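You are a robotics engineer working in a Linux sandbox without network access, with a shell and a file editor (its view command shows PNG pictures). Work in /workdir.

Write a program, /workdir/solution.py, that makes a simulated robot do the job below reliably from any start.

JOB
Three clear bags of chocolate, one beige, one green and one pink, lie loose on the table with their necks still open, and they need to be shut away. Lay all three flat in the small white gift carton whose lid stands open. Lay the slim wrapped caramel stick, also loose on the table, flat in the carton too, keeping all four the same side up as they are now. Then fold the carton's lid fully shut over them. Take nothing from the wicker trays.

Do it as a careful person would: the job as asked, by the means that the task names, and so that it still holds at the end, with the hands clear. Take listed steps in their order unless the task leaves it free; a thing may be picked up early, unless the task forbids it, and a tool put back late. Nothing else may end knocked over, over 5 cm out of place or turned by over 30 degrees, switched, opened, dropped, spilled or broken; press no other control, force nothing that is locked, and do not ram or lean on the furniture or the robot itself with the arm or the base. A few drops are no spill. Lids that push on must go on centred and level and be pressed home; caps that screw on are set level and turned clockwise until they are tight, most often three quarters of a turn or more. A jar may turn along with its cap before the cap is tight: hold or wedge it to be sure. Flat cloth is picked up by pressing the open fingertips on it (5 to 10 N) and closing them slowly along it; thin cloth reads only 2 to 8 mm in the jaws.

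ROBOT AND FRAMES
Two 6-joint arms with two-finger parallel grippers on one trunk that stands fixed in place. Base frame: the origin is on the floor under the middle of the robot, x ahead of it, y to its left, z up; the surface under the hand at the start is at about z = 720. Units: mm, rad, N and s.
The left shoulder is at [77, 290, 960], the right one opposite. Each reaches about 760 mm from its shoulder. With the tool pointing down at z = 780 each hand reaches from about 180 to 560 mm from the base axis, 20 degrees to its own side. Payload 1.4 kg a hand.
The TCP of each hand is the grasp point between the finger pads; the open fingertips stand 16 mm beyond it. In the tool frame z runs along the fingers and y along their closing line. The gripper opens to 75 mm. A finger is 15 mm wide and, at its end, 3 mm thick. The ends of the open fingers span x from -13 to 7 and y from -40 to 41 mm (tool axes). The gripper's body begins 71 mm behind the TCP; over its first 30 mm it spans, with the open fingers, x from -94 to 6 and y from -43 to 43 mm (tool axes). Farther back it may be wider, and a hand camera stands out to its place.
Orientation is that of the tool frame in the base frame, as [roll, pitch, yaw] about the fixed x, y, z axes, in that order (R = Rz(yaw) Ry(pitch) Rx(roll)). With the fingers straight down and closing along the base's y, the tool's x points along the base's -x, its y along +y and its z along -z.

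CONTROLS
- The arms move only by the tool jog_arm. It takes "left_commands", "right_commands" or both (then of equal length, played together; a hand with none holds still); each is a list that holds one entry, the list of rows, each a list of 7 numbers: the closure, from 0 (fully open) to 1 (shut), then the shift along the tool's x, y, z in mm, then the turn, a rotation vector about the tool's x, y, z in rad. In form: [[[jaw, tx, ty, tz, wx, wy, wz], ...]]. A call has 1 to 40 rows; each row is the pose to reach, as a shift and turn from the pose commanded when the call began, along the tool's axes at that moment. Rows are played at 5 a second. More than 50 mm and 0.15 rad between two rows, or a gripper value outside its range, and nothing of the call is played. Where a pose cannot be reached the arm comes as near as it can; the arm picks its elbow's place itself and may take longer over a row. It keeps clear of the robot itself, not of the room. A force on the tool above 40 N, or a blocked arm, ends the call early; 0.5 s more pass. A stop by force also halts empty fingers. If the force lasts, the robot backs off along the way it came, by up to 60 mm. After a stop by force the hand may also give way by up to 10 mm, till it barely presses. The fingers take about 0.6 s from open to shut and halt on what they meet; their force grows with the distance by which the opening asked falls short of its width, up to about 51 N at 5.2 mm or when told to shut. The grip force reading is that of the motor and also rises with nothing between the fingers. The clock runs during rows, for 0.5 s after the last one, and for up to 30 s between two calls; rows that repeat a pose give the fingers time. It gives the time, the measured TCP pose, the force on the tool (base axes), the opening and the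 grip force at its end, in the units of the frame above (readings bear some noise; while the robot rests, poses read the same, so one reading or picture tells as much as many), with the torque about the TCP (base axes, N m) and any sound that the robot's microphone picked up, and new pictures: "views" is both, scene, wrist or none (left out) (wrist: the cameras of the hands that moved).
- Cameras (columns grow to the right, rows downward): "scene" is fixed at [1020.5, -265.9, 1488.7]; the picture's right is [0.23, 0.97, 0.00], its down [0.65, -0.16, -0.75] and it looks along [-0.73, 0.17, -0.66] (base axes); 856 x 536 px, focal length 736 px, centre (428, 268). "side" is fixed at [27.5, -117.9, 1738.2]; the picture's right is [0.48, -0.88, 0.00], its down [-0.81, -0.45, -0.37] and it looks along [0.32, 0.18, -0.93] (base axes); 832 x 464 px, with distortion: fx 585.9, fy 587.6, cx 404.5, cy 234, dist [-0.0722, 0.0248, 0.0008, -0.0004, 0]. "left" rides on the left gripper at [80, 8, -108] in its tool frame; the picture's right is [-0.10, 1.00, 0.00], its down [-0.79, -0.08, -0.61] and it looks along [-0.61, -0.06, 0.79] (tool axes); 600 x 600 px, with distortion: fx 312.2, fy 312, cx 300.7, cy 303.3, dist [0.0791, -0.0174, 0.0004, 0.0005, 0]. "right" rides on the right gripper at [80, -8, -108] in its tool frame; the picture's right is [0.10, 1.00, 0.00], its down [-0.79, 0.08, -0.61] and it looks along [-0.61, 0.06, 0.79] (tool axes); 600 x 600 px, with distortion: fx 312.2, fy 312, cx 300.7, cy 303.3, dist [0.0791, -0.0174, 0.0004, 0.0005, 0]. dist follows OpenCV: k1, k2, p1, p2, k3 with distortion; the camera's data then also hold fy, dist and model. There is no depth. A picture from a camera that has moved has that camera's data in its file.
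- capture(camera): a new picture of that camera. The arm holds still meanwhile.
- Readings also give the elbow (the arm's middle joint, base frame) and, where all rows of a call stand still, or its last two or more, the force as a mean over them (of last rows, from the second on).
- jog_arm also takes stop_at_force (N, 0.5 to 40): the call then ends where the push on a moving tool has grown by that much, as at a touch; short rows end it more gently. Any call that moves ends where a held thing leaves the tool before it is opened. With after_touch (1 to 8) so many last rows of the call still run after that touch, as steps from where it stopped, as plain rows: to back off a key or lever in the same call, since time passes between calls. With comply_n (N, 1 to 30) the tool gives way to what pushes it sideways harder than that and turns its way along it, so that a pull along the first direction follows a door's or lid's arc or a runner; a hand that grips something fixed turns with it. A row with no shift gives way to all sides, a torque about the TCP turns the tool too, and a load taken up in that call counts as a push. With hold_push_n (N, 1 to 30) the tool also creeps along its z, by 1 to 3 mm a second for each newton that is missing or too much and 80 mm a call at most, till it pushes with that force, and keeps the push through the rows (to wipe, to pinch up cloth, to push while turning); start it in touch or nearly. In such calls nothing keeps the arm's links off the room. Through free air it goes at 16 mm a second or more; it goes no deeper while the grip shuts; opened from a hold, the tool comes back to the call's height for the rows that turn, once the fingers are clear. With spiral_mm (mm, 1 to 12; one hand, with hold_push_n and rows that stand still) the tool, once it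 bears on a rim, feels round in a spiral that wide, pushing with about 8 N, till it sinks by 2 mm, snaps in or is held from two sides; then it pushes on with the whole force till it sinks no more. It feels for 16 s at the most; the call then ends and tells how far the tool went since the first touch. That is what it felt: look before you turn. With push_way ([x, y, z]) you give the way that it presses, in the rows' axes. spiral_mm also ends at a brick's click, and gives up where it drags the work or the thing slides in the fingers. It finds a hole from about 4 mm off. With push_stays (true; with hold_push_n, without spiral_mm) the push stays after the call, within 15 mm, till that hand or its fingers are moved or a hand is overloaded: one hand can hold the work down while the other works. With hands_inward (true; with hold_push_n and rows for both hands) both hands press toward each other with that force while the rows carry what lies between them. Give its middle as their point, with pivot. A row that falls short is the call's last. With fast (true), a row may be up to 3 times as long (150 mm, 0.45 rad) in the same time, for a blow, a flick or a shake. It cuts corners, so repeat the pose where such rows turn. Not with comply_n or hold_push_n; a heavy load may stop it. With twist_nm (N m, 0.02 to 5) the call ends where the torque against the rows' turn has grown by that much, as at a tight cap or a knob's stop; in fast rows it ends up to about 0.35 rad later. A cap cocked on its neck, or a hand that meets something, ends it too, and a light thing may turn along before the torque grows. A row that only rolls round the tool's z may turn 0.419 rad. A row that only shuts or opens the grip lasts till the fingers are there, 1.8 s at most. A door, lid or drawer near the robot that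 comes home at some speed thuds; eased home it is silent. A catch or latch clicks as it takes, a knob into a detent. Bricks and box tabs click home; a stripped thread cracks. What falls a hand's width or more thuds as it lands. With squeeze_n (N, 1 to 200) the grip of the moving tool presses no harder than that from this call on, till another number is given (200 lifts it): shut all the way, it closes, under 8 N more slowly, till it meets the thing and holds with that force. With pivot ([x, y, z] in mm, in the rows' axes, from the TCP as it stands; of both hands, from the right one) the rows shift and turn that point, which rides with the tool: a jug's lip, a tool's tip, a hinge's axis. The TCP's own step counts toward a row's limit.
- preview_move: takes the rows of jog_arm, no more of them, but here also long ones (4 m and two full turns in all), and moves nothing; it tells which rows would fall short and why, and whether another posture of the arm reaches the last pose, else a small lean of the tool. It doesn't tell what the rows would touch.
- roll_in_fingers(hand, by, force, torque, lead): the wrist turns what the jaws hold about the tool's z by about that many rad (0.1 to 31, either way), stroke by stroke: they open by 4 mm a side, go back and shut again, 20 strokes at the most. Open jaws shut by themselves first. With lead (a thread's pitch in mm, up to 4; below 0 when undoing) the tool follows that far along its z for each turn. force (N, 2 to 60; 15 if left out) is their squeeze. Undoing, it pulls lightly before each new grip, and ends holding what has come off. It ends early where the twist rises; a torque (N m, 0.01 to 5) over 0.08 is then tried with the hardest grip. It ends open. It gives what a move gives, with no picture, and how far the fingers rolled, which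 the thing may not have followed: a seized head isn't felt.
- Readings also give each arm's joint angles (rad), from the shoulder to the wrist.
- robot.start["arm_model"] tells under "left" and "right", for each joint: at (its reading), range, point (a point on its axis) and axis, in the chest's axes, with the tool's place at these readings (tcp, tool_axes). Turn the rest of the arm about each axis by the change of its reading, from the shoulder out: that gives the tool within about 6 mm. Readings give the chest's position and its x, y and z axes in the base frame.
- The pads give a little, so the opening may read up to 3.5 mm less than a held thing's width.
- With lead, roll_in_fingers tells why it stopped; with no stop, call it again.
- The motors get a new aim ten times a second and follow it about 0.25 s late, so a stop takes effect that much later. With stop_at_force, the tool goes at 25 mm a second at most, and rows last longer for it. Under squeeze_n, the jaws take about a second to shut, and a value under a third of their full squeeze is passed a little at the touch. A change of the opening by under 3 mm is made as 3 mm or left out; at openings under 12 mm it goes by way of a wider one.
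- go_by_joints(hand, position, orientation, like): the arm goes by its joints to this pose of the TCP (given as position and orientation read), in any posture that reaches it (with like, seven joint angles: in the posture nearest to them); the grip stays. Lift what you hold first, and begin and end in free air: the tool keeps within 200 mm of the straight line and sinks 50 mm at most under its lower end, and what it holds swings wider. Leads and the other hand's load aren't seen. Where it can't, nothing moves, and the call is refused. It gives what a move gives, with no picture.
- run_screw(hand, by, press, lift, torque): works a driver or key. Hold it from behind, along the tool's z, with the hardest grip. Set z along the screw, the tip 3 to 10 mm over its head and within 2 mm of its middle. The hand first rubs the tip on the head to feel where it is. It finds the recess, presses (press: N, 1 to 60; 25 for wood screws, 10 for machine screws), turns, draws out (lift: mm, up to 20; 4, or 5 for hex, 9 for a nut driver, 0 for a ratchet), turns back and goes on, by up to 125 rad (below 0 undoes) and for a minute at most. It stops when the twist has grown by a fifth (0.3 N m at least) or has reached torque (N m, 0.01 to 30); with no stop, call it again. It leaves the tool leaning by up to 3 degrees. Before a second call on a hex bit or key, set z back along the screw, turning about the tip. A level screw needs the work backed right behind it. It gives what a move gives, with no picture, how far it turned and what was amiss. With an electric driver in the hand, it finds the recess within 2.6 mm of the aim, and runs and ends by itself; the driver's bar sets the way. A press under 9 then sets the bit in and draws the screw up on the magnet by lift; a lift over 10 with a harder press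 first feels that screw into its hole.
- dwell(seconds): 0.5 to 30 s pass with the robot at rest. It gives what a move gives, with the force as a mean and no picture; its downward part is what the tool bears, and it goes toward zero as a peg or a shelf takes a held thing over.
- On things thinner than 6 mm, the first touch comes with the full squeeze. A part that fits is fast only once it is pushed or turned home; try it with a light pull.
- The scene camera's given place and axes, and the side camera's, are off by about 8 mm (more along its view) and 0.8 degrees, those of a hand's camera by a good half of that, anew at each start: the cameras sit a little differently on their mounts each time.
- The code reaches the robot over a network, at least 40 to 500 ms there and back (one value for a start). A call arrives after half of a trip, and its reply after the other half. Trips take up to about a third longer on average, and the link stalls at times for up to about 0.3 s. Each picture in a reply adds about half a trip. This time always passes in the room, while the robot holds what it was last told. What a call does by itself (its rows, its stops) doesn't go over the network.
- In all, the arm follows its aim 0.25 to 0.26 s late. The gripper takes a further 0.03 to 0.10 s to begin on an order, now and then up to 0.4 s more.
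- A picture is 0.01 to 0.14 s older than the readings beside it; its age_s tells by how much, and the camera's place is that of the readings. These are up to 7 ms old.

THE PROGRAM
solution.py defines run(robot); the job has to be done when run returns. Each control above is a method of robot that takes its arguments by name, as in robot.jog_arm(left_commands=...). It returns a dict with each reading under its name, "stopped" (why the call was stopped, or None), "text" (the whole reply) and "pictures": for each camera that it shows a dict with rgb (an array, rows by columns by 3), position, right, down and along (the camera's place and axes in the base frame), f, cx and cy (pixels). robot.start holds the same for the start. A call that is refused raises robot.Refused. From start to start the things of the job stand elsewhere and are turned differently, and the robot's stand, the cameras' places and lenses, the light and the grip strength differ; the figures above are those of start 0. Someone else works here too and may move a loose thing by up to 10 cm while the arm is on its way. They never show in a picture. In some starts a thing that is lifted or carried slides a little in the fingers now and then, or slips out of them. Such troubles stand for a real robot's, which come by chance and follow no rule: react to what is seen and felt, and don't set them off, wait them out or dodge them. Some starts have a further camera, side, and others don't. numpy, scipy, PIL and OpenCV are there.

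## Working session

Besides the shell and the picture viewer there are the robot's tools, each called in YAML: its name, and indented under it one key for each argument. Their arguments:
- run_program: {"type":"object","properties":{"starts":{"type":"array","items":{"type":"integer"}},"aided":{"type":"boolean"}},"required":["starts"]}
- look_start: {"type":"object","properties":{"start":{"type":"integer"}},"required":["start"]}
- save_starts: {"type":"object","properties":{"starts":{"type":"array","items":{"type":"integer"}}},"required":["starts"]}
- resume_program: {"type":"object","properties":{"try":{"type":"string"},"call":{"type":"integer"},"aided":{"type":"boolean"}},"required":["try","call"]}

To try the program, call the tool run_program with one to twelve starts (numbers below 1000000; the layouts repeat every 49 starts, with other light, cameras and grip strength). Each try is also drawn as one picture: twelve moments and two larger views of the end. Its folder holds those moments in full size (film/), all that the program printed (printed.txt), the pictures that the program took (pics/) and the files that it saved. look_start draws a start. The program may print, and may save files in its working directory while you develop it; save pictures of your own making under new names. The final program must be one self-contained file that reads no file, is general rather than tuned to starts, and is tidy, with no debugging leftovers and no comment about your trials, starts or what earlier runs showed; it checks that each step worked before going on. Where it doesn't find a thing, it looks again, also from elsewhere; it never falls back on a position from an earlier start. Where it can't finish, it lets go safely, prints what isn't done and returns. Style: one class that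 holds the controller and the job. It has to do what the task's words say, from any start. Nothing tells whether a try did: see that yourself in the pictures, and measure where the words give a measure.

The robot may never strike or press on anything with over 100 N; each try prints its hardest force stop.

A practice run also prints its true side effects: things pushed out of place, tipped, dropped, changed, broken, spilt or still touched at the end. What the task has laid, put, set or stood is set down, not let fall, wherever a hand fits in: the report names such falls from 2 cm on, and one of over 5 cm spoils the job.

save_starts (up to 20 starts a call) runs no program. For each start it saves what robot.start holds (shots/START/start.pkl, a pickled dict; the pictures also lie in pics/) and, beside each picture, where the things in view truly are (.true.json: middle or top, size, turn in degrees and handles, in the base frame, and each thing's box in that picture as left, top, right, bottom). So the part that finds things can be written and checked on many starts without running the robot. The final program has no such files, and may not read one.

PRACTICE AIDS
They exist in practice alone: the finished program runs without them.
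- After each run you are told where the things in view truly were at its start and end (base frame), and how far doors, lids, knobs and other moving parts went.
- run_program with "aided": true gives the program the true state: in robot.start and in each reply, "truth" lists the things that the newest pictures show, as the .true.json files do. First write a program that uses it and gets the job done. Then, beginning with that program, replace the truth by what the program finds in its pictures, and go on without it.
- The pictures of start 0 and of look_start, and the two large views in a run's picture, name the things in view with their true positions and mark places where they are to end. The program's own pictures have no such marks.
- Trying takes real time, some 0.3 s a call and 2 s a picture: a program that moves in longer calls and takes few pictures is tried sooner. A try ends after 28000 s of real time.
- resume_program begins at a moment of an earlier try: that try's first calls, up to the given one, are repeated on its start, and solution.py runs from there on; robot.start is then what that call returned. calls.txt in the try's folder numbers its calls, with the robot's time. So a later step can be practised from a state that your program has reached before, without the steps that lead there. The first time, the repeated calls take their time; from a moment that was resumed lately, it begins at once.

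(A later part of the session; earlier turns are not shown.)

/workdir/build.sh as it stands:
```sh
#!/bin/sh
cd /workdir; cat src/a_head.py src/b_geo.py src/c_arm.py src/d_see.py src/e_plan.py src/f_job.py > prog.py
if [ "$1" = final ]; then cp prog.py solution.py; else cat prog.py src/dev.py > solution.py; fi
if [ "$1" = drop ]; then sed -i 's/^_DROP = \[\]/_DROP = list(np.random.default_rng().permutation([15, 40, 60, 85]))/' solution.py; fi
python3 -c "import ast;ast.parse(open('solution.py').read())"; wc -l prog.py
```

View /workdir/runs/037_start2001/film.png

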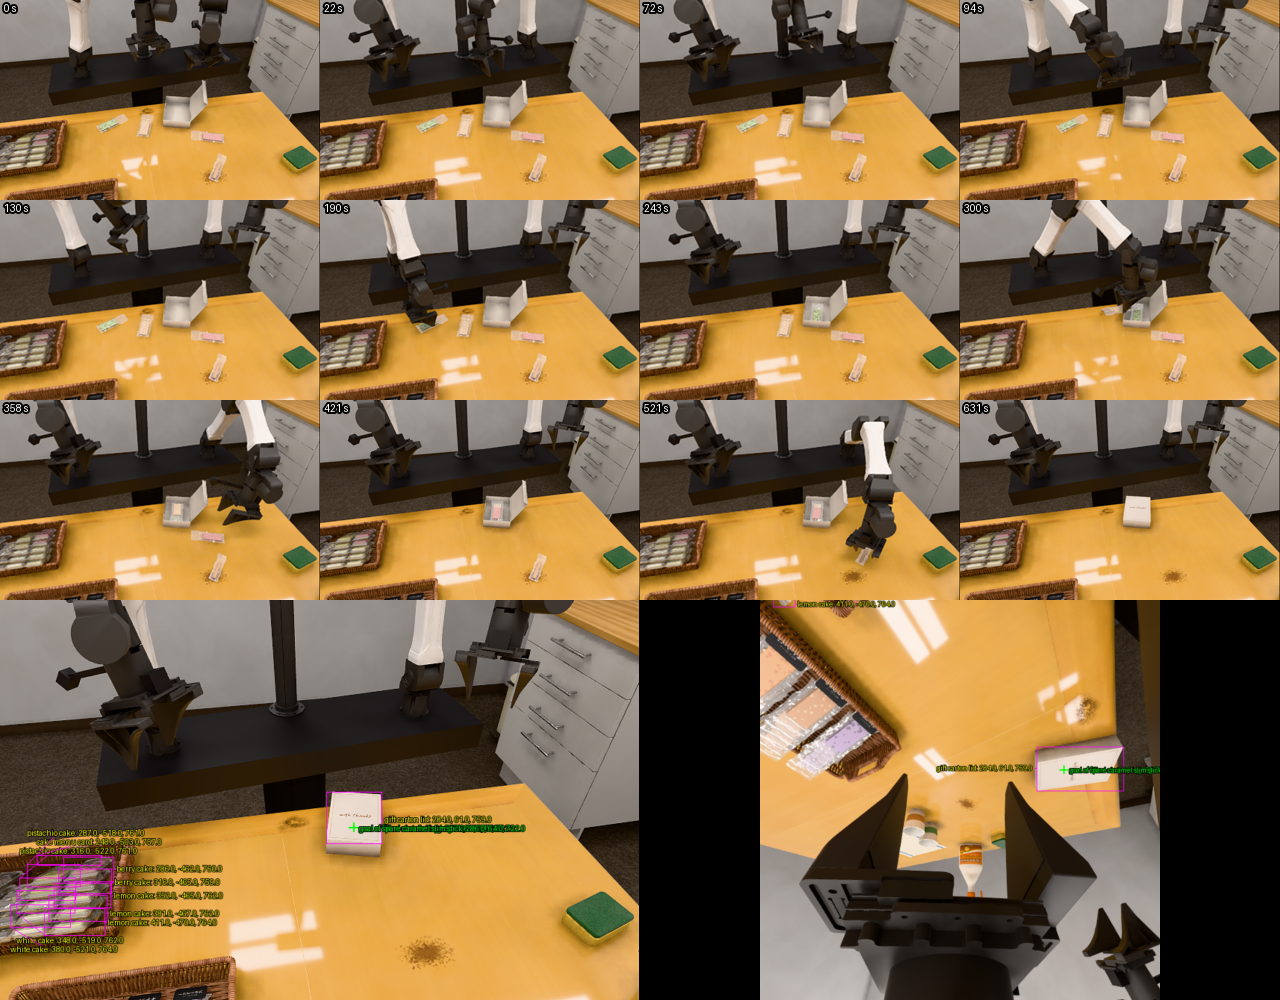

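run_program:
  starts: [2003,2004,2011,2018,2027,2044]

```text
start 2003: the program ran to its end; ended at 530 s after 209 calls; force stops 0; side effects: none; picture: runs/038_start2003/film.png
truly, at the start (base frame, mm): filled almond bag middle [390.0, -232.0, 724.0], turned 106.0 degrees; gift carton top [343.0, -49.0, 722.0], turned -80.0 degrees; filled matcha bag middle [240.0, -242.0, 724.0], turned 9.0 degrees; filled strawberry bag middle [321.0, 173.0, 724.0], turned 39.0 degrees; spare caramel slim stick middle [540.0, 182.0, 723.0], turned -178.0 degrees; gift carton lid middle [358.0, -131.0, 810.0], turned to 120.1 degrees (shut 0.0, open 150.0); gift carton middle [343.0, -49.0, 739.0], turned -80.0 degrees; berry cake middle [327.0, -453.0, 760.0], turned -86.0 degrees; berry cake middle [356.0, -451.0, 759.0], turned -86.0 degrees; lemon cake middle [392.0, -445.0, 762.0], turned -86.0 degrees; lemon cake middle [421.0, -441.0, 762.0], turned -86.0 degrees; lemon cake middle [451.0, -438.0, 764.0], turned -86.0 degrees; blueberry name card middle [580.0, -247.0, 734.0], turned -88.0 degrees; cake menu card middle [296.0, -500.0, 757.0], turned -86.0 degrees; pistachio cake middle [337.0, -509.0, 761.0], turned -86.0 degrees; pistachio cake middle [367.0, -506.0, 761.0], turned -86.0 degrees
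truly, at the end (base frame, mm): filled almond bag middle [339.0, -51.0, 737.0], turned 102.0 degrees; gift carton top [344.0, -49.0, 722.0], turned -80.0 degrees; filled matcha bag middle [343.0, -48.0, 745.0], turned 99.0 degrees; filled strawberry bag middle [345.0, -50.0, 728.0], turned -80.0 degrees; spare caramel slim stick middle [344.0, -48.0, 753.0], turned -81.0 degrees; gift carton lid middle [343.0, -45.0, 759.0], turned to -0.0 degrees (shut 0.0, open 150.0); berry cake middle [327.0, -453.0, 760.0], turned -86.0 degrees; lemon cake middle [392.0, -445.0, 762.0], turned -86.0 degrees; berry cake middle [356.0, -451.0, 759.0], turned -86.0 degrees; lemon cake middle [421.0, -441.0, 762.0], turned -86.0 degrees; lemon cake middle [451.0, -438.0, 764.0], turned -86.0 degrees; cake menu card middle [296.0, -500.0, 757.0], turned -86.0 degrees; white cake middle [398.0, -499.0, 762.0], turned -86.0 degrees; pistachio cake middle [337.0, -509.0, 761.0], turned -86.0 degrees; pistachio cake middle [367.0, -506.0, 761.0], turned -86.0 degrees; white cake middle [430.0, -494.0, 764.0], turned -86.0 degrees
truly, parts that move: gift carton lid turns from 0 (shut) to 150 (open) degrees: 120.1 at the start, -0 to 120.6 on the way, -0 at the end; spray bottle trigger turns from 0 (shut) to 20 (open) degrees: -0 at the start, -0 to -0 on the way, -0 at the end
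Setback: the bag is not where it was seen.
The job is done.

start 2004: the program ran to its end; ended at 542 s after 196 calls; force stops 0; side effects: none; picture: runs/038_start2004/film.png
truly, at the start (base frame, mm): filled almond bag middle [377.0, -166.0, 724.0], turned 110.0 degrees; gift carton top [326.0, 48.0, 722.0], turned 137.0 degrees; filled matcha bag middle [354.0, -320.0, 724.0], turned -161.0 degrees; filled strawberry bag middle [385.0, 248.0, 724.0], turned 119.0 degrees; spare caramel slim stick middle [565.0, 221.0, 723.0], turned 53.0 degrees; gift carton lid middle [264.0, 104.0, 810.0], turned to 120.1 degrees (shut 0.0, open 150.0); gift carton middle [326.0, 48.0, 739.0], turned 137.0 degrees; sponge middle [587.0, 390.0, 736.0]; blueberry name card middle [590.0, -298.0, 734.0], turned -93.0 degrees; berry cake middle [321.0, -483.0, 760.0], turned -90.0 degrees; berry cake middle [350.0, -483.0, 759.0], turned -91.0 degrees; lemon cake middle [387.0, -480.0, 762.0], turned -90.0 degrees; spray bottle trigger middle [715.0, 407.0, 945.0], turned to -0.0 degrees (shut 0.0, open 20.0); blueberry chocolate bar middle [641.0, -302.0, 755.0], turned -97.0 degrees; lemon cake middle [416.0, -479.0, 762.0], turned -91.0 degrees; paper cup middle [693.0, -41.0, 759.0], turned -90.0 degrees
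truly, at the end (base frame, mm): filled almond bag middle [326.0, 47.0, 728.0], turned 138.0 degrees; gift carton top [326.0, 48.0, 722.0], turned 137.0 degrees; filled matcha bag middle [326.0, 49.0, 737.0], turned -42.0 degrees; filled strawberry bag middle [324.0, 47.0, 745.0], turned 136.0 degrees; spare caramel slim stick middle [328.0, 50.0, 753.0], turned -43.0 degrees; gift carton lid middle [328.0, 45.0, 759.0], turned to -0.0 degrees (shut 0.0, open 150.0); berry cake middle [321.0, -483.0, 760.0], turned -90.0 degrees; berry cake middle [350.0, -483.0, 759.0], turned -91.0 degrees; lemon cake middle [387.0, -480.0, 762.0], turned -90.0 degrees; lemon cake middle [416.0, -479.0, 762.0], turned -91.0 degrees; lemon cake middle [446.0, -479.0, 764.0], turned -91.0 degrees; cake menu card middle [286.0, -528.0, 757.0], turned -91.0 degrees; pistachio cake middle [327.0, -540.0, 761.0], turned -91.0 degrees; white cake middle [388.0, -535.0, 762.0], turned -91.0 degrees; pistachio cake middle [357.0, -540.0, 761.0], turned -91.0 degrees; white cake middle [420.0, -533.0, 764.0], turned -91.0 degrees
truly, parts that move: gift carton lid turns from 0 (shut) to 150 (open) degrees: 120.1 at the start, -0 to 120.7 on the way, -0 at the end; spray bottle trigger turns from 0 (shut) to 20 (open) degrees: -0 at the start, -0 to -0 on the way, -0 at the end
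The job is done.

start 2011: the program ran to its end; ended at 560 s after 221 calls; force stops 0; side effects: none; picture: runs/038_start2011/film.png
truly, at the start (base frame, mm): filled almond bag middle [496.0, -148.0, 724.0], turned -118.0 degrees; gift carton top [455.0, 37.0, 722.0], turned -100.0 degrees; filled matcha bag middle [362.0, -268.0, 724.0], turned -54.0 degrees; filled strawberry bag middle [381.0, 188.0, 724.0], turned -18.0 degrees; spare caramel slim stick middle [662.0, 140.0, 723.0], turned 135.0 degrees; gift carton lid middle [441.0, -46.0, 810.0], turned to 120.1 degrees (shut 0.0, open 150.0); berry cake middle [315.0, -506.0, 760.0], turned -93.0 degrees; cake menu card middle [279.0, -549.0, 757.0], turned -94.0 degrees; berry cake middle [345.0, -508.0, 759.0], turned -94.0 degrees; pistachio cake middle [319.0, -563.0, 761.0], turned -94.0 degrees; lemon cake middle [381.0, -506.0, 762.0], turned -93.0 degrees; pistachio cake middle [348.0, -565.0, 761.0], turned -94.0 degrees; white cake middle [380.0, -561.0, 762.0], turned -94.0 degrees; lemon cake middle [410.0, -506.0, 762.0], turned -94.0 degrees; white cake middle [412.0, -561.0, 764.0], turned -93.0 degrees; lemon cake middle [440.0, -508.0, 764.0], turned -93.0 degrees
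truly, at the end (base frame, mm): filled almond bag middle [456.0, 35.0, 745.0], turned 64.0 degrees; gift carton top [456.0, 37.0, 722.0], turned -100.0 degrees; filled matcha bag middle [456.0, 32.0, 737.0], turned -99.0 degrees; filled strawberry bag middle [453.0, 37.0, 728.0], turned -101.0 degrees; spare caramel slim stick middle [463.0, 30.0, 753.0], turned 80.0 degrees; gift carton lid middle [456.0, 40.0, 759.0], turned to -0.0 degrees (shut 0.0, open 150.0); berry cake middle [315.0, -506.0, 760.0], turned -93.0 degrees; berry cake middle [345.0, -508.0, 759.0], turned -94.0 degrees; lemon cake middle [381.0, -506.0, 762.0], turned -93.0 degrees; lemon cake middle [410.0, -506.0, 762.0], turned -94.0 degrees; lemon cake middle [440.0, -508.0, 764.0], turned -93.0 degrees; cake menu card middle [279.0, -549.0, 757.0], turned -94.0 degrees; pistachio cake middle [319.0, -563.0, 761.0], turned -94.0 degrees; white cake middle [380.0, -561.0, 762.0], turned -94.0 degrees; pistachio cake middle [348.0, -565.0, 761.0], turned -94.0 degrees; white cake middle [412.0, -561.0, 764.0], turned -93.0 degrees
truly, parts that move: gift carton lid turns from 0 (shut) to 150 (open) degrees: 120.1 at the start, -0 to 120.6 on the way, -0 at the end; spray bottle trigger turns from 0 (shut) to 20 (open) degrees: -0 at the start, -0 to -0 on the way, -0 at the end
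The job is done.

start 2018: the program ran to its end; ended at 594 s after 216 calls; force stops 0; side effects: none; picture: runs/038_start2018/film.png
truly, at the start (base frame, mm): filled almond bag middle [239.0, -106.0, 724.0], turned -50.0 degrees; gift carton top [449.0, 12.0, 722.0], turned -180.0 degrees; filled matcha bag middle [381.0, -294.0, 724.0], turned 85.0 degrees; filled strawberry bag middle [387.0, 196.0, 724.0], turned 45.0 degrees; spare caramel slim stick middle [616.0, 170.0, 723.0], turned -77.0 degrees; gift carton lid middle [365.0, 11.0, 810.0], turned to 120.1 degrees (shut 0.0, open 150.0); gift carton middle [449.0, 12.0, 739.0], turned -180.0 degrees; blueberry name card middle [557.0, -275.0, 734.0], turned -97.0 degrees; lemon cake middle [341.0, -443.0, 762.0], turned -94.0 degrees; berry cake middle [275.0, -441.0, 760.0], turned -94.0 degrees; berry cake middle [304.0, -443.0, 759.0], turned -95.0 degrees; lemon cake middle [370.0, -443.0, 762.0], turned -95.0 degrees; lemon cake middle [400.0, -445.0, 764.0], turned -95.0 degrees; blueberry chocolate bar middle [607.0, -283.0, 755.0], turned -101.0 degrees; caramel name card middle [550.0, -343.0, 734.0], turned -97.0 degrees; blueberry chocolate bar middle [627.0, -289.0, 756.0], turned -101.0 degrees
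truly, at the end (base frame, mm): filled almond bag middle [443.0, 11.0, 745.0], turned 0.0 degrees; gift carton top [449.0, 12.0, 722.0], turned -180.0 degrees; filled matcha bag middle [445.0, 13.0, 737.0], turned 179.0 degrees; filled strawberry bag middle [448.0, 10.0, 728.0], turned 0.0 degrees; spare caramel slim stick middle [447.0, 5.0, 753.0], turned -179.0 degrees; gift carton lid middle [453.0, 12.0, 759.0], turned to -0.0 degrees (shut 0.0, open 150.0); lemon cake middle [341.0, -443.0, 762.0], turned -94.0 degrees; lemon cake middle [370.0, -443.0, 762.0], turned -95.0 degrees; berry cake middle [304.0, -443.0, 759.0], turned -95.0 degrees; berry cake middle [275.0, -441.0, 760.0], turned -94.0 degrees; lemon cake middle [400.0, -445.0, 764.0], turned -95.0 degrees; white cake middle [339.0, -497.0, 762.0], turned -95.0 degrees; white cake middle [371.0, -497.0, 764.0], turned -95.0 degrees; pistachio cake middle [307.0, -500.0, 761.0], turned -95.0 degrees; white cake middle [402.0, -499.0, 768.0], turned -95.0 degrees; pistachio cake middle [277.0, -498.0, 761.0], turned -95.0 degrees
truly, parts that move: gift carton lid turns from 0 (shut) to 150 (open) degrees: 120.1 at the start, -0 to 120.7 on the way, -0 at the end; spray bottle trigger turns from 0 (shut) to 20 (open) degrees: -0 at the start, -0 to -0 on the way, -0 at the end
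The job is done.

start 2027: the program ran to its end; ended at 589 s after 236 calls; force stops 0; side effects: none; picture: runs/038_start2027/film.png
truly, at the start (base frame, mm): filled almond bag middle [241.0, -142.0, 724.0], turned 88.0 degrees; gift carton top [322.0, -20.0, 722.0], turned -109.0 degrees; filled matcha bag middle [218.0, -238.0, 724.0], turned -66.0 degrees; filled strawberry bag middle [267.0, 191.0, 724.0], turned -42.0 degrees; spare caramel slim stick middle [422.0, 85.0, 723.0], turned -90.0 degrees; gift carton lid middle [295.0, -100.0, 810.0], turned to 120.1 degrees (shut 0.0, open 150.0); gift carton middle [322.0, -20.0, 739.0], turned -109.0 degrees; paper cup middle [626.0, 21.0, 759.0], turned -94.0 degrees; paper cup middle [599.0, -77.0, 759.0], turned -94.0 degrees; berry cake middle [277.0, -500.0, 760.0], turned -94.0 degrees; berry cake middle [306.0, -502.0, 759.0], turned -94.0 degrees; lemon cake middle [343.0, -501.0, 762.0], turned -94.0 degrees; lemon cake middle [372.0, -502.0, 762.0], turned -94.0 degrees; blueberry name card middle [557.0, -332.0, 734.0], turned -96.0 degrees; lemon cake middle [402.0, -504.0, 764.0], turned -94.0 degrees; sponge middle [598.0, 354.0, 736.0]
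truly, at the end (base frame, mm): filled almond bag middle [322.0, -22.0, 745.0], turned -109.0 degrees; gift carton top [322.0, -21.0, 722.0], turned -109.0 degrees; filled matcha bag middle [322.0, -23.0, 737.0], turned -110.0 degrees; filled strawberry bag middle [324.0, -22.0, 728.0], turned -110.0 degrees; spare caramel slim stick middle [325.0, -25.0, 753.0], turned -110.0 degrees; gift carton lid middle [323.0, -18.0, 759.0], turned to -0.0 degrees (shut 0.0, open 150.0); lemon cake middle [343.0, -501.0, 762.0], turned -94.0 degrees; lemon cake middle [372.0, -502.0, 762.0], turned -94.0 degrees; berry cake middle [306.0, -502.0, 759.0], turned -94.0 degrees; berry cake middle [277.0, -500.0, 760.0], turned -94.0 degrees; white cake middle [341.0, -556.0, 762.0], turned -94.0 degrees; white cake middle [373.0, -556.0, 764.0], turned -94.0 degrees; blueberry name card middle [557.0, -332.0, 734.0], turned -96.0 degrees; pistachio cake middle [309.0, -559.0, 761.0], turned -95.0 degrees; cake menu card middle [240.0, -543.0, 757.0], turned -94.0 degrees; pistachio cake middle [279.0, -557.0, 761.0], turned -94.0 degrees
truly, parts that move: gift carton lid turns from 0 (shut) to 150 (open) degrees: 120.1 at the start, -0 to 120.4 on the way, -0 at the end; spray bottle trigger turns from 0 (shut) to 20 (open) degrees: -0 at the start, -0 to -0 on the way, -0 at the end
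The job is done.

start 2044: the program ran to its end; ended at 613 s after 233 calls; force stops 0; side effects: none; picture: runs/038_start2044/film.png
truly, at the start (base frame, mm): filled almond bag middle [272.0, -149.0, 724.0], turned 105.0 degrees; gift carton top [341.0, -9.0, 722.0], turned -99.0 degrees; filled matcha bag middle [428.0, -170.0, 724.0], turned -19.0 degrees; filled strawberry bag middle [350.0, 153.0, 724.0], turned 140.0 degrees; spare caramel slim stick middle [510.0, 23.0, 723.0], turned -159.0 degrees; gift carton lid middle [328.0, -92.0, 810.0], turned to 120.1 degrees (shut 0.0, open 150.0); gift carton middle [341.0, -9.0, 739.0], turned -99.0 degrees; berry cake middle [288.0, -444.0, 760.0], turned -91.0 degrees; berry cake middle [318.0, -444.0, 759.0], turned -91.0 degrees; lemon cake middle [355.0, -441.0, 762.0], turned -91.0 degrees; lemon cake middle [384.0, -440.0, 762.0], turned -91.0 degrees; lemon cake middle [413.0, -440.0, 764.0], turned -91.0 degrees; blueberry name card middle [559.0, -260.0, 734.0], turned -93.0 degrees; cake menu card middle [254.0, -488.0, 757.0], turned -91.0 degrees; pistachio cake middle [294.0, -500.0, 761.0], turned -91.0 degrees; caramel name card middle [556.0, -328.0, 734.0], turned -93.0 degrees
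truly, at the end (base frame, mm): filled almond bag middle [344.0, -8.0, 745.0], turned 80.0 degrees; gift carton top [341.0, -9.0, 722.0], turned -99.0 degrees; filled matcha bag middle [343.0, -7.0, 737.0], turned 80.0 degrees; filled strawberry bag middle [341.0, -11.0, 728.0], turned 81.0 degrees; spare caramel slim stick middle [347.0, -11.0, 753.0], turned -98.0 degrees; gift carton lid middle [342.0, -6.0, 759.0], turned to -0.0 degrees (shut 0.0, open 150.0); lemon cake middle [355.0, -441.0, 762.0], turned -91.0 degrees; berry cake middle [318.0, -444.0, 759.0], turned -91.0 degrees; lemon cake middle [384.0, -440.0, 762.0], turned -91.0 degrees; berry cake middle [288.0, -444.0, 760.0], turned -91.0 degrees; lemon cake middle [413.0, -440.0, 764.0], turned -91.0 degrees; white cake middle [356.0, -495.0, 762.0], turned -91.0 degrees; white cake middle [388.0, -494.0, 764.0], turned -91.0 degrees; pistachio cake middle [324.0, -500.0, 761.0], turned -91.0 degrees; pistachio cake middle [294.0, -500.0, 761.0], turned -91.0 degrees; white cake middle [419.0, -494.0, 768.0], turned -91.0 degrees
truly, parts that move: gift carton lid turns from 0 (shut) to 150 (open) degrees: 120.1 at the start, -0 to 120.6 on the way, -0 at the end; spray bottle trigger turns from 0 (shut) to 20 (open) degrees: -0 at the start, -0 to -0 on the way, -0 at the end
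Setback: the bag is not where it was seen.
The job is done.
```

```bash
cd /workdir && ls runs/038_start2003/pics | sed -n '1p;$p'; rm -rf runs/037*/pics; md5sum solution.py
```

```text
000_left.json
239_right.png
e2b7898cad0d8ce7db2e5eb3cf9114a8  solution.py
```

run_program:
  starts: [2010,2016,2030,2035,2037,2054]

```text
start 2010: the program ran to its end; ended at 570 s after 241 calls; force stops 0; side effects: none; picture: runs/039_start2010/film.png
truly, at the start (base frame, mm): filled almond bag middle [432.0, -157.0, 724.0], turned 106.0 degrees; gift carton top [420.0, 78.0, 722.0], turned -3.0 degrees; filled matcha bag middle [331.0, -273.0, 724.0], turned -121.0 degrees; filled strawberry bag middle [425.0, 255.0, 724.0], turned 31.0 degrees; spare caramel slim stick middle [630.0, 189.0, 723.0], turned 159.0 degrees; gift carton lid middle [503.0, 73.0, 810.0], turned to 120.1 degrees (shut 0.0, open 150.0); lemon cake middle [302.0, -498.0, 762.0], turned -97.0 degrees; berry cake middle [266.0, -497.0, 759.0], turned -97.0 degrees; berry cake middle [236.0, -494.0, 760.0], turned -97.0 degrees; lemon cake middle [331.0, -500.0, 762.0], turned -97.0 degrees; lemon cake middle [361.0, -503.0, 764.0], turned -97.0 degrees; white cake middle [298.0, -552.0, 762.0], turned -97.0 degrees; pistachio cake middle [266.0, -554.0, 761.0], turned -97.0 degrees; pistachio cake middle [236.0, -550.0, 761.0], turned -97.0 degrees; white cake middle [330.0, -554.0, 764.0], turned -97.0 degrees; cake menu card middle [197.0, -534.0, 757.0], turned -97.0 degrees
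truly, at the end (base frame, mm): filled almond bag middle [428.0, 73.0, 737.0], turned 175.0 degrees; gift carton top [424.0, 73.0, 722.0], turned -3.0 degrees; filled matcha bag middle [429.0, 75.0, 728.0], turned -4.0 degrees; filled strawberry bag middle [426.0, 72.0, 745.0], turned -3.0 degrees; spare caramel slim stick middle [426.0, 66.0, 753.0], turned 177.0 degrees; gift carton lid middle [420.0, 73.0, 759.0], turned to -0.0 degrees (shut 0.0, open 150.0); lemon cake middle [331.0, -500.0, 762.0], turned -97.0 degrees; lemon cake middle [302.0, -498.0, 762.0], turned -97.0 degrees; lemon cake middle [361.0, -503.0, 764.0], turned -97.0 degrees; berry cake middle [266.0, -497.0, 759.0], turned -97.0 degrees; berry cake middle [236.0, -494.0, 760.0], turned -97.0 degrees; blueberry name card middle [525.0, -339.0, 734.0], turned -99.0 degrees; caramel name card middle [515.0, -407.0, 734.0], turned -99.0 degrees; white cake middle [330.0, -554.0, 764.0], turned -97.0 degrees; blueberry chocolate bar middle [574.0, -349.0, 755.0], turned -103.0 degrees; white cake middle [361.0, -557.0, 768.0], turned -97.0 degrees
truly, parts that move: gift carton lid turns from 0 (shut) to 150 (open) degrees: 120.1 at the start, -0 to 120.6 on the way, -0 at the end; spray bottle trigger turns from 0 (shut) to 20 (open) degrees: -0 at the start, -0 to -0 on the way, -0 at the end
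The job is done.

start 2016: the program ran to its end; ended at 660 s after 269 calls; force stops 0; side effects: none; picture: runs/039_start2016/film.png
truly, at the start (base frame, mm): filled almond bag middle [451.0, -163.0, 724.0], turned 51.0 degrees; gift carton top [567.0, -43.0, 722.0], turned 152.0 degrees; filled matcha bag middle [639.0, -184.0, 724.0], turned 128.0 degrees; filled strawberry bag middle [356.0, 193.0, 724.0], turned 74.0 degrees; spare caramel slim stick middle [507.0, 262.0, 723.0], turned -156.0 degrees; gift carton lid middle [493.0, -4.0, 810.0], turned to 120.1 degrees (shut 0.0, open 150.0); gift carton middle [567.0, -43.0, 739.0], turned 152.0 degrees; sponge middle [345.0, 488.0, 736.0]
truly, at the end (base frame, mm): filled almond bag middle [566.0, -53.0, 728.0], turned 152.0 degrees; gift carton top [568.0, -43.0, 722.0], turned 152.0 degrees; filled matcha bag middle [577.0, -38.0, 737.0], turned 151.0 degrees; filled strawberry bag middle [575.0, -41.0, 745.0], turned -33.0 degrees; spare caramel slim stick middle [574.0, -47.0, 753.0], turned -31.0 degrees; gift carton lid middle [571.0, -45.0, 759.0], turned to -0.0 degrees (shut 0.0, open 150.0); spray bottle trigger middle [431.0, 584.0, 945.0], turned to -0.0 degrees (shut 0.0, open 20.0); sponge middle [345.0, 488.0, 736.0]; spray bottle middle [467.0, 591.0, 855.0], turned 10.0 degrees
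truly, parts that move: gift carton lid turns from 0 (shut) to 150 (open) degrees: 120.1 at the start, -0 to 120.5 on the way, -0 at the end; spray bottle trigger turns from 0 (shut) to 20 (open) degrees: -0 at the start, -0 to -0 on the way, -0 at the end
The job is done.

start 2030: the program ran to its end; ended at 483 s after 197 calls; force stops 0; side effects: none; picture: runs/039_start2030/film.png
truly, at the start (base frame, mm): filled almond bag middle [358.0, -22.0, 724.0], turned 89.0 degrees; gift carton top [291.0, 103.0, 722.0], turned 105.0 degrees; filled matcha bag middle [455.0, -175.0, 724.0], turned -117.0 degrees; filled strawberry bag middle [421.0, 232.0, 724.0], turned 85.0 degrees; spare caramel slim stick middle [565.0, 308.0, 723.0], turned 3.0 degrees; gift carton lid middle [270.0, 184.0, 810.0], turned to 120.1 degrees (shut 0.0, open 150.0); gift carton middle [291.0, 103.0, 739.0], turned 105.0 degrees; berry cake middle [402.0, -382.0, 760.0], turned -84.0 degrees; berry cake middle [431.0, -379.0, 759.0], turned -85.0 degrees; lemon cake middle [467.0, -371.0, 762.0], turned -84.0 degrees; lemon cake middle [496.0, -367.0, 762.0], turned -85.0 degrees
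truly, at the end (base frame, mm): filled almond bag middle [292.0, 104.0, 728.0], turned 105.0 degrees; gift carton top [291.0, 101.0, 722.0], turned 104.0 degrees; filled matcha bag middle [288.0, 102.0, 745.0], turned -76.0 degrees; filled strawberry bag middle [290.0, 102.0, 737.0], turned 104.0 degrees; spare caramel slim stick middle [289.0, 98.0, 753.0], turned 104.0 degrees; gift carton lid middle [292.0, 98.0, 759.0], turned to -0.0 degrees (shut 0.0, open 150.0); berry cake middle [402.0, -382.0, 760.0], turned -84.0 degrees; berry cake middle [431.0, -379.0, 759.0], turned -85.0 degrees; cake menu card middle [372.0, -430.0, 757.0], turned -85.0 degrees; lemon cake middle [467.0, -371.0, 762.0], turned -84.0 degrees; pistachio cake middle [414.0, -437.0, 761.0], turned -85.0 degrees; pistachio cake middle [444.0, -434.0, 761.0], turned -85.0 degrees; lemon cake middle [496.0, -367.0, 762.0], turned -85.0 degrees; white cake middle [474.0, -425.0, 762.0], turned -85.0 degrees; lemon cake middle [525.0, -364.0, 764.0], turned -84.0 degrees; white cake middle [506.0, -420.0, 764.0], turned -84.0 degrees
truly, parts that move: gift carton lid turns from 0 (shut) to 150 (open) degrees: 120.1 at the start, -0 to 120.8 on the way, -0 at the end
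The job is done.

start 2035: the program ran to its end; ended at 569 s after 229 calls; force stops 0; side effects: none; picture: runs/039_start2035/film.png
truly, at the start (base frame, mm): filled almond bag middle [340.0, -132.0, 724.0], turned -158.0 degrees; gift carton top [504.0, 44.0, 722.0], turned -110.0 degrees; filled matcha bag middle [531.0, -279.0, 724.0], turned -87.0 degrees; filled strawberry bag middle [444.0, 279.0, 724.0], turned -14.0 degrees; spare caramel slim stick middle [647.0, 99.0, 723.0], turned -7.0 degrees; gift carton lid middle [475.0, -35.0, 810.0], turned to 120.1 degrees (shut 0.0, open 150.0); gift carton middle [504.0, 44.0, 739.0], turned -110.0 degrees; berry cake middle [430.0, -431.0, 760.0], turned -94.0 degrees; berry cake middle [460.0, -433.0, 759.0], turned -95.0 degrees; lemon cake middle [496.0, -432.0, 762.0], turned -95.0 degrees; cake menu card middle [393.0, -473.0, 757.0], turned -95.0 degrees; lemon cake middle [525.0, -433.0, 762.0], turned -95.0 degrees
truly, at the end (base frame, mm): filled almond bag middle [511.0, 43.0, 737.0], turned -108.0 degrees; gift carton top [506.0, 43.0, 722.0], turned -110.0 degrees; filled matcha bag middle [518.0, 45.0, 745.0], turned -112.0 degrees; filled strawberry bag middle [513.0, 39.0, 728.0], turned 68.0 degrees; spare caramel slim stick middle [517.0, 41.0, 753.0], turned 71.0 degrees; gift carton lid middle [508.0, 46.0, 759.0], turned to -0.0 degrees (shut 0.0, open 150.0); berry cake middle [430.0, -431.0, 760.0], turned -94.0 degrees; berry cake middle [460.0, -433.0, 759.0], turned -95.0 degrees; cake menu card middle [393.0, -473.0, 757.0], turned -95.0 degrees; lemon cake middle [496.0, -432.0, 762.0], turned -95.0 degrees; pistachio cake middle [432.0, -487.0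, 761.0], turned -95.0 degrees; pistachio cake middle [462.0, -490.0, 761.0], turned -95.0 degrees; lemon cake middle [525.0, -433.0, 762.0], turned -95.0 degrees; white cake middle [494.0, -487.0, 762.0], turned -95.0 degrees; lemon cake middle [555.0, -435.0, 764.0], turned -95.0 degrees; white cake middle [526.0, -487.0, 764.0], turned -95.0 degrees
truly, parts that move: gift carton lid turns from 0 (shut) to 150 (open) degrees: 120.1 at the start, -0 to 120.7 on the way, -0 at the end
The job is done.

start 2037: the program ran to its end; ended at 554 s after 222 calls; force stops 0; side effects: none; picture: runs/039_start2037/film.png
truly, at the start (base frame, mm): filled almond bag middle [250.0, 8.0, 724.0], turned 78.0 degrees; gift carton top [322.0, 154.0, 722.0], turned -90.0 degrees; filled matcha bag middle [245.0, -166.0, 724.0], turned -6.0 degrees; filled strawberry bag middle [221.0, 333.0, 724.0], turned -70.0 degrees; spare caramel slim stick middle [558.0, 359.0, 723.0], turned 82.0 degrees; gift carton lid middle [323.0, 70.0, 810.0], turned to 120.1 degrees (shut 0.0, open 150.0); gift carton middle [322.0, 154.0, 739.0], turned -90.0 degrees; sponge middle [524.0, 470.0, 736.0]; spray bottle trigger middle [649.0, 502.0, 945.0], turned to -0.0 degrees (shut 0.0, open 20.0)
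truly, at the end (base frame, mm): filled almond bag middle [322.0, 155.0, 737.0], turned 90.0 degrees; gift carton top [322.0, 154.0, 722.0], turned -90.0 degrees; filled matcha bag middle [320.0, 155.0, 728.0], turned 90.0 degrees; filled strawberry bag middle [323.0, 156.0, 745.0], turned -89.0 degrees; spare caramel slim stick middle [319.0, 153.0, 753.0], turned 90.0 degrees; gift carton lid middle [322.0, 157.0, 759.0], turned to -0.0 degrees (shut 0.0, open 150.0); berry cake middle [361.0, -429.0, 760.0], turned -83.0 degrees; berry cake middle [390.0, -425.0, 759.0], turned -84.0 degrees; lemon cake middle [426.0, -418.0, 762.0], turned -84.0 degrees; lemon cake middle [455.0, -413.0, 762.0], turned -84.0 degrees; cake menu card middle [332.0, -477.0, 757.0], turned -84.0 degrees; lemon cake middle [484.0, -409.0, 764.0], turned -84.0 degrees; pistachio cake middle [374.0, -484.0, 761.0], turned -84.0 degrees; gift carton middle [322.0, 154.0, 739.0], turned -90.0 degrees; pistachio cake middle [403.0, -480.0, 761.0], turned -84.0 degrees; white cake middle [434.0, -472.0, 762.0], turned -84.0 degrees
truly, parts that move: gift carton lid turns from 0 (shut) to 150 (open) degrees: 120.1 at the start, -0 to 120.6 on the way, -0 at the end; spray bottle trigger turns from 0 (shut) to 20 (open) degrees: -0 at the start, -0 to -0 on the way, -0 at the end
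The job is done.

start 2054: the program ran to its end; ended at 675 s after 249 calls; force stops 0; side effects: none; picture: runs/039_start2054/film.png
truly, at the start (base frame, mm): filled almond bag middle [430.0, -119.0, 724.0], turned 20.0 degrees; gift carton top [350.0, 51.0, 722.0], turned 65.0 degrees; filled matcha bag middle [292.0, -238.0, 724.0], turned -129.0 degrees; filled strawberry bag middle [195.0, 166.0, 724.0], turned 0.0 degrees; spare caramel slim stick middle [664.0, 162.0, 723.0], turned 45.0 degrees; gift carton lid middle [386.0, 127.0, 810.0], turned to 120.1 degrees (shut 0.0, open 150.0); gift carton middle [350.0, 51.0, 739.0], turned 65.0 degrees; blueberry name card middle [600.0, -201.0, 734.0], turned -87.0 degrees; berry cake middle [350.0, -412.0, 760.0], turned -85.0 degrees; berry cake middle [379.0, -409.0, 759.0], turned -85.0 degrees; lemon cake middle [415.0, -402.0, 762.0], turned -85.0 degrees; lemon cake middle [444.0, -398.0, 762.0], turned -85.0 degrees; lemon cake middle [474.0, -395.0, 764.0], turned -85.0 degrees; blueberry chocolate bar middle [651.0, -200.0, 755.0], turned -91.0 degrees; caramel name card middle [604.0, -269.0, 734.0], turned -87.0 degrees; cake menu card middle [320.0, -459.0, 757.0], turned -85.0 degrees
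truly, at the end (base frame, mm): filled almond bag middle [380.0, 33.0, 728.0], turned 66.0 degrees; gift carton top [380.0, 35.0, 722.0], turned 66.0 degrees; filled matcha bag middle [384.0, 33.0, 737.0], turned -114.0 degrees; filled strawberry bag middle [385.0, 28.0, 745.0], turned -113.0 degrees; spare caramel slim stick middle [379.0, 32.0, 753.0], turned 66.0 degrees; gift carton lid middle [378.0, 32.0, 759.0], turned to -0.0 degrees (shut 0.0, open 150.0); berry cake middle [350.0, -412.0, 760.0], turned -85.0 degrees; berry cake middle [379.0, -409.0, 759.0], turned -85.0 degrees; lemon cake middle [415.0, -402.0, 762.0], turned -85.0 degrees; lemon cake middle [444.0, -398.0, 762.0], turned -85.0 degrees; cake menu card middle [320.0, -459.0, 757.0], turned -85.0 degrees; lemon cake middle [474.0, -395.0, 764.0], turned -85.0 degrees; pistachio cake middle [362.0, -467.0, 761.0], turned -85.0 degrees; pistachio cake middle [391.0, -464.0, 761.0], turned -85.0 degrees; white cake middle [422.0, -456.0, 762.0], turned -85.0 degrees; white cake middle [454.0, -451.0, 764.0], turned -85.0 degrees
truly, parts that move: gift carton lid turns from 0 (shut) to 150 (open) degrees: 120.1 at the start, -0 to 120.8 on the way, -0 at the end; spray bottle trigger turns from 0 (shut) to 20 (open) degrees: -0 at the start, -0 to -0 on the way, -0 at the end
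Setback: the bag is not where it was seen.
The job is done.
```

```bash
cd /workdir && cat > t58.py <<'E'
import cv2,glob,sys,numpy as np
rows=[]
for r in sys.argv[1:]:
    F=sorted(glob.glob(f'runs/{r}/pics/*scene.png')); ims=[]
    for f in F[3:8]:
        im=cv2.resize(cv2.imread(f)[190:480,160:700],(300,161),interpolation=cv2.INTER_AREA); cv2.putText(im,r[-4:]+' '+f[-13:-10],(3,12),0,.45,(255,255,255),1); ims.append(im)
    rows.append(np.hstack(ims))
cv2.imwrite('v/a.png',np.vstack(rows))
E
python3 t58.py 038_start2003 038_start2044 039_start2054
```

```text
(no output)
```

View /workdir/v/a.png

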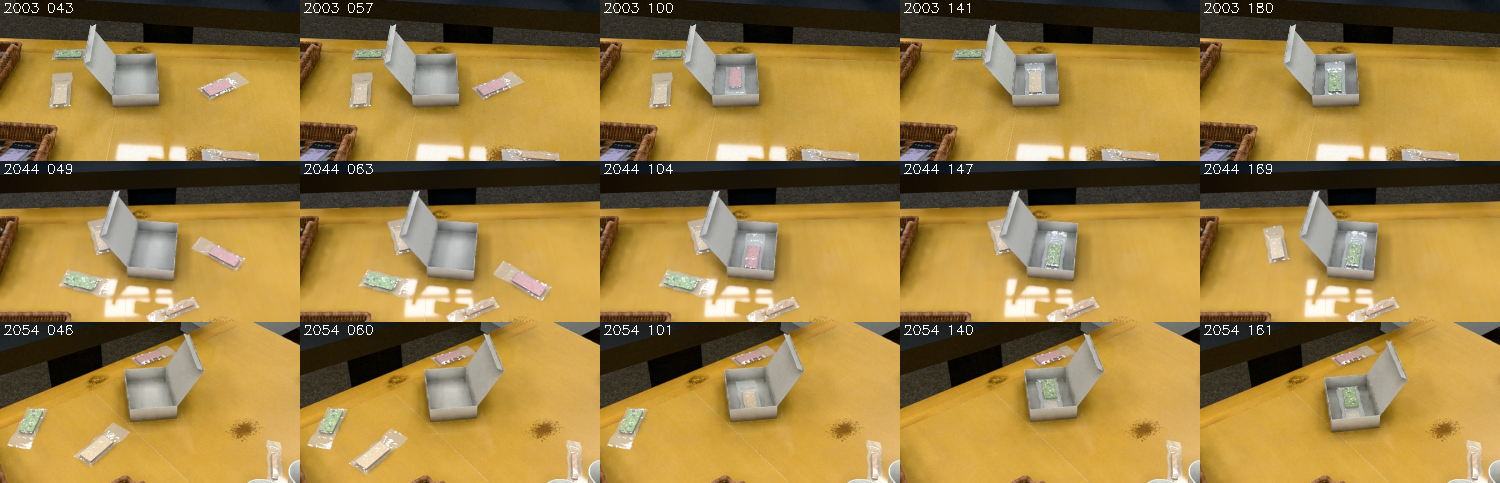

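```bash
cd /workdir && rm -rf runs/*/pics; cp solution.py final_v6.py; ./build.sh drop; grep -n "^_DROP" solution.py
```

```text
1562 prog.py
1640:_DROP = list(np.random.default_rng().permutation([15, 40, 60, 85]))
```

run_program:
  starts: [2022,2015,2030]
  aided: true

```text
start 2022: the program ran to its end; ended at 891 s after 267 calls; force stops 0; side effects: none; picture: runs/040_start2022/film.png
truly, at the start (base frame, mm): filled almond bag middle [513.0, -108.0, 724.0], turned 171.0 degrees; gift carton top [314.0, -12.0, 722.0], turned -127.0 degrees; filled matcha bag middle [288.0, -216.0, 724.0], turned 171.0 degrees; filled strawberry bag middle [281.0, 195.0, 724.0], turned 178.0 degrees; spare caramel slim stick middle [413.0, 144.0, 723.0], turned 95.0 degrees; gift carton lid middle [263.0, -79.0, 810.0], turned to 120.1 degrees (shut 0.0, open 150.0); gift carton middle [314.0, -12.0, 739.0], turned -127.0 degrees; cake menu card middle [399.0, -488.0, 757.0], turned -85.0 degrees; berry cake middle [428.0, -440.0, 760.0], turned -84.0 degrees; pistachio cake middle [441.0, -496.0, 761.0], turned -85.0 degrees; berry cake middle [458.0, -437.0, 759.0], turned -85.0 degrees; tart menu card middle [409.0, -586.0, 749.0], turned -85.0 degrees; pistachio cake middle [471.0, -492.0, 761.0], turned -85.0 degrees; milk tart middle [450.0, -601.0, 760.0], turned -85.0 degrees; lemon cake middle [494.0, -430.0, 762.0], turned -84.0 degrees; white cake middle [501.0, -484.0, 762.0], turned -85.0 degrees
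truly, at the end (base frame, mm): filled almond bag middle [513.0, -108.0, 724.0], turned 171.0 degrees; gift carton top [292.0, 7.0, 722.0], turned -128.0 degrees; filled matcha bag middle [369.0, 1.0, 762.0], turned -131.0 degrees; filled strawberry bag middle [291.0, 6.0, 728.0], turned -128.0 degrees; spare caramel slim stick middle [413.0, 144.0, 723.0], turned 95.0 degrees; gift carton lid middle [240.0, -60.0, 809.0], turned to 120.9 degrees (shut 0.0, open 150.0); berry cake middle [428.0, -440.0, 760.0], turned -84.0 degrees; berry cake middle [458.0, -437.0, 759.0], turned -85.0 degrees; cake menu card middle [399.0, -488.0, 757.0], turned -85.0 degrees; lemon cake middle [494.0, -430.0, 762.0], turned -84.0 degrees; pistachio cake middle [441.0, -496.0, 761.0], turned -85.0 degrees; lemon cake middle [523.0, -425.0, 762.0], turned -85.0 degrees; pistachio cake middle [471.0, -492.0, 761.0], turned -85.0 degrees; white cake middle [501.0, -484.0, 762.0], turned -85.0 degrees; lemon cake middle [552.0, -422.0, 764.0], turned -84.0 degrees; white cake middle [533.0, -478.0, 764.0], turned -84.0 degrees
truly, parts that move: gift carton lid turns from 0 (shut) to 150 (open) degrees: 120.1 at the start, 120.1 to 121.2 on the way, 120.9 at the end; spray bottle trigger turns from 0 (shut) to 20 (open) degrees: -0 at the start, -0 to -0 on the way, -0 at the end
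Setback: forced drop.
Setback: forced drop.
Setback: no grip brings the bag to the carton.
Setback: no grip brings the bag to the carton.
Setback: no grip brings the bag to the carton.
Setback: no grip brings the bag to the carton.
Setback: no grip brings the bag to the carton.
Setback: no grip brings the bag to the carton.
Not done: laying the second bag in, laying the third bag in, laying the caramel stick in, shutting the lid.

start 2015: the program ran to its end; ended at 1807 s after 701 calls; force stops 0; side effects: gift carton was pushed out of place; spare stick doesn't lie flat; picture: runs/040_start2015/film.png
truly, at the start (base frame, mm): filled almond bag middle [551.0, -67.0, 724.0], turned 109.0 degrees; gift carton top [465.0, 82.0, 722.0], turned 153.0 degrees; filled matcha bag middle [578.0, -297.0, 724.0], turned -80.0 degrees; filled strawberry bag middle [303.0, 232.0, 724.0], turned -39.0 degrees; spare caramel slim stick middle [440.0, 321.0, 723.0], turned -40.0 degrees; gift carton lid middle [390.0, 119.0, 810.0], turned to 120.1 degrees (shut 0.0, open 150.0); gift carton middle [465.0, 82.0, 739.0], turned 153.0 degrees; sponge middle [424.0, 445.0, 736.0]; spray bottle trigger middle [513.0, 538.0, 945.0], turned to -0.0 degrees (shut 0.0, open 20.0); spray bottle middle [549.0, 544.0, 855.0], turned 8.0 degrees
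truly, at the end (base frame, mm): filled almond bag middle [535.0, 21.0, 744.0], turned 153.0 degrees; gift carton top [518.0, 46.0, 722.0], turned 153.0 degrees; filled matcha bag middle [536.0, 64.0, 745.0], turned -27.0 degrees; filled strawberry bag middle [534.0, 53.0, 730.0], turned 153.0 degrees; spare caramel slim stick middle [506.0, 39.0, 751.0], turned -39.0 degrees; gift carton lid middle [521.0, 45.0, 764.0], turned to 5.4 degrees (shut 0.0, open 150.0); spray bottle trigger middle [513.0, 538.0, 945.0], turned to -0.0 degrees (shut 0.0, open 20.0); sponge middle [424.0, 445.0, 736.0]; spray bottle middle [549.0, 544.0, 855.0], turned 8.0 degrees; gift carton middle [518.0, 46.0, 739.0], turned 153.0 degrees
truly, parts that move: gift carton lid turns from 0 (shut) to 150 (open) degrees: 120.1 at the start, 0.5 to 121.5 on the way, 5.4 at the end; spray bottle trigger turns from 0 (shut) to 20 (open) degrees: -0 at the start, -0 to -0 on the way, -0 at the end
Setback: forced drop.
Setback: forced drop.
Setback: forced drop.
Setback: the bag lies askew in the right hand.
Setback: the bag lies askew in the right hand.
Setback: forced drop.
Setback: the lid stands 8 degrees open.
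Setback: the lid stands 8 degrees open.
Setback: the lid stands 7 degrees open.
Setback: the lid stands 7 degrees open.
Setback: the lid stands 7 degrees open.
Setback: the lid stands 6 degrees open.
Setback: the lid stands 6 degrees open.
Not done: shutting the lid.

start 2030: the program ran to its end; ended at 825 s after 280 calls; force stops 0; side effects: none; picture: runs/040_start2030/film.png
truly, at the start (base frame, mm): filled almond bag middle [358.0, -22.0, 724.0], turned 89.0 degrees; gift carton top [291.0, 103.0, 722.0], turned 105.0 degrees; filled matcha bag middle [455.0, -175.0, 724.0], turned -117.0 degrees; filled strawberry bag middle [421.0, 232.0, 724.0], turned 85.0 degrees; spare caramel slim stick middle [565.0, 308.0, 723.0], turned 3.0 degrees; gift carton lid middle [270.0, 184.0, 810.0], turned to 120.1 degrees (shut 0.0, open 150.0); gift carton middle [291.0, 103.0, 739.0], turned 105.0 degrees; berry cake middle [402.0, -382.0, 760.0], turned -84.0 degrees; berry cake middle [431.0, -379.0, 759.0], turned -85.0 degrees; lemon cake middle [467.0, -371.0, 762.0], turned -84.0 degrees; lemon cake middle [496.0, -367.0, 762.0], turned -85.0 degrees
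truly, at the end (base frame, mm): filled almond bag middle [290.0, 100.0, 728.0], turned 104.0 degrees; gift carton top [292.0, 93.0, 722.0], turned 104.0 degrees; filled matcha bag middle [295.0, 66.0, 751.0], turned -77.0 degrees; filled strawberry bag middle [308.0, 69.0, 733.0], turned 104.0 degrees; spare caramel slim stick middle [280.0, 104.0, 736.0], turned 104.0 degrees; gift carton lid middle [293.0, 91.0, 767.0], turned to 8.1 degrees (shut 0.0, open 150.0); berry cake middle [402.0, -382.0, 760.0], turned -84.0 degrees; berry cake middle [431.0, -379.0, 759.0], turned -85.0 degrees; cake menu card middle [372.0, -430.0, 757.0], turned -85.0 degrees; lemon cake middle [467.0, -371.0, 762.0], turned -84.0 degrees; pistachio cake middle [414.0, -437.0, 761.0], turned -85.0 degrees; pistachio cake middle [444.0, -434.0, 761.0], turned -85.0 degrees; lemon cake middle [496.0, -367.0, 762.0], turned -85.0 degrees; white cake middle [474.0, -425.0, 762.0], turned -85.0 degrees; lemon cake middle [525.0, -364.0, 764.0], turned -84.0 degrees; white cake middle [506.0, -420.0, 764.0], turned -84.0 degrees
truly, parts that move: gift carton lid turns from 0 (shut) to 150 (open) degrees: 120.1 at the start, 7.8 to 120.9 on the way, 8.1 at the end
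Setback: forced drop.
Setback: forced drop.
The bag can't be laid anew and stays as it lies, perhaps not flat.
Setback: forced drop.
The bag can't be laid anew and stays as it lies, perhaps not flat.
Setback: forced drop.
The job is done.
```

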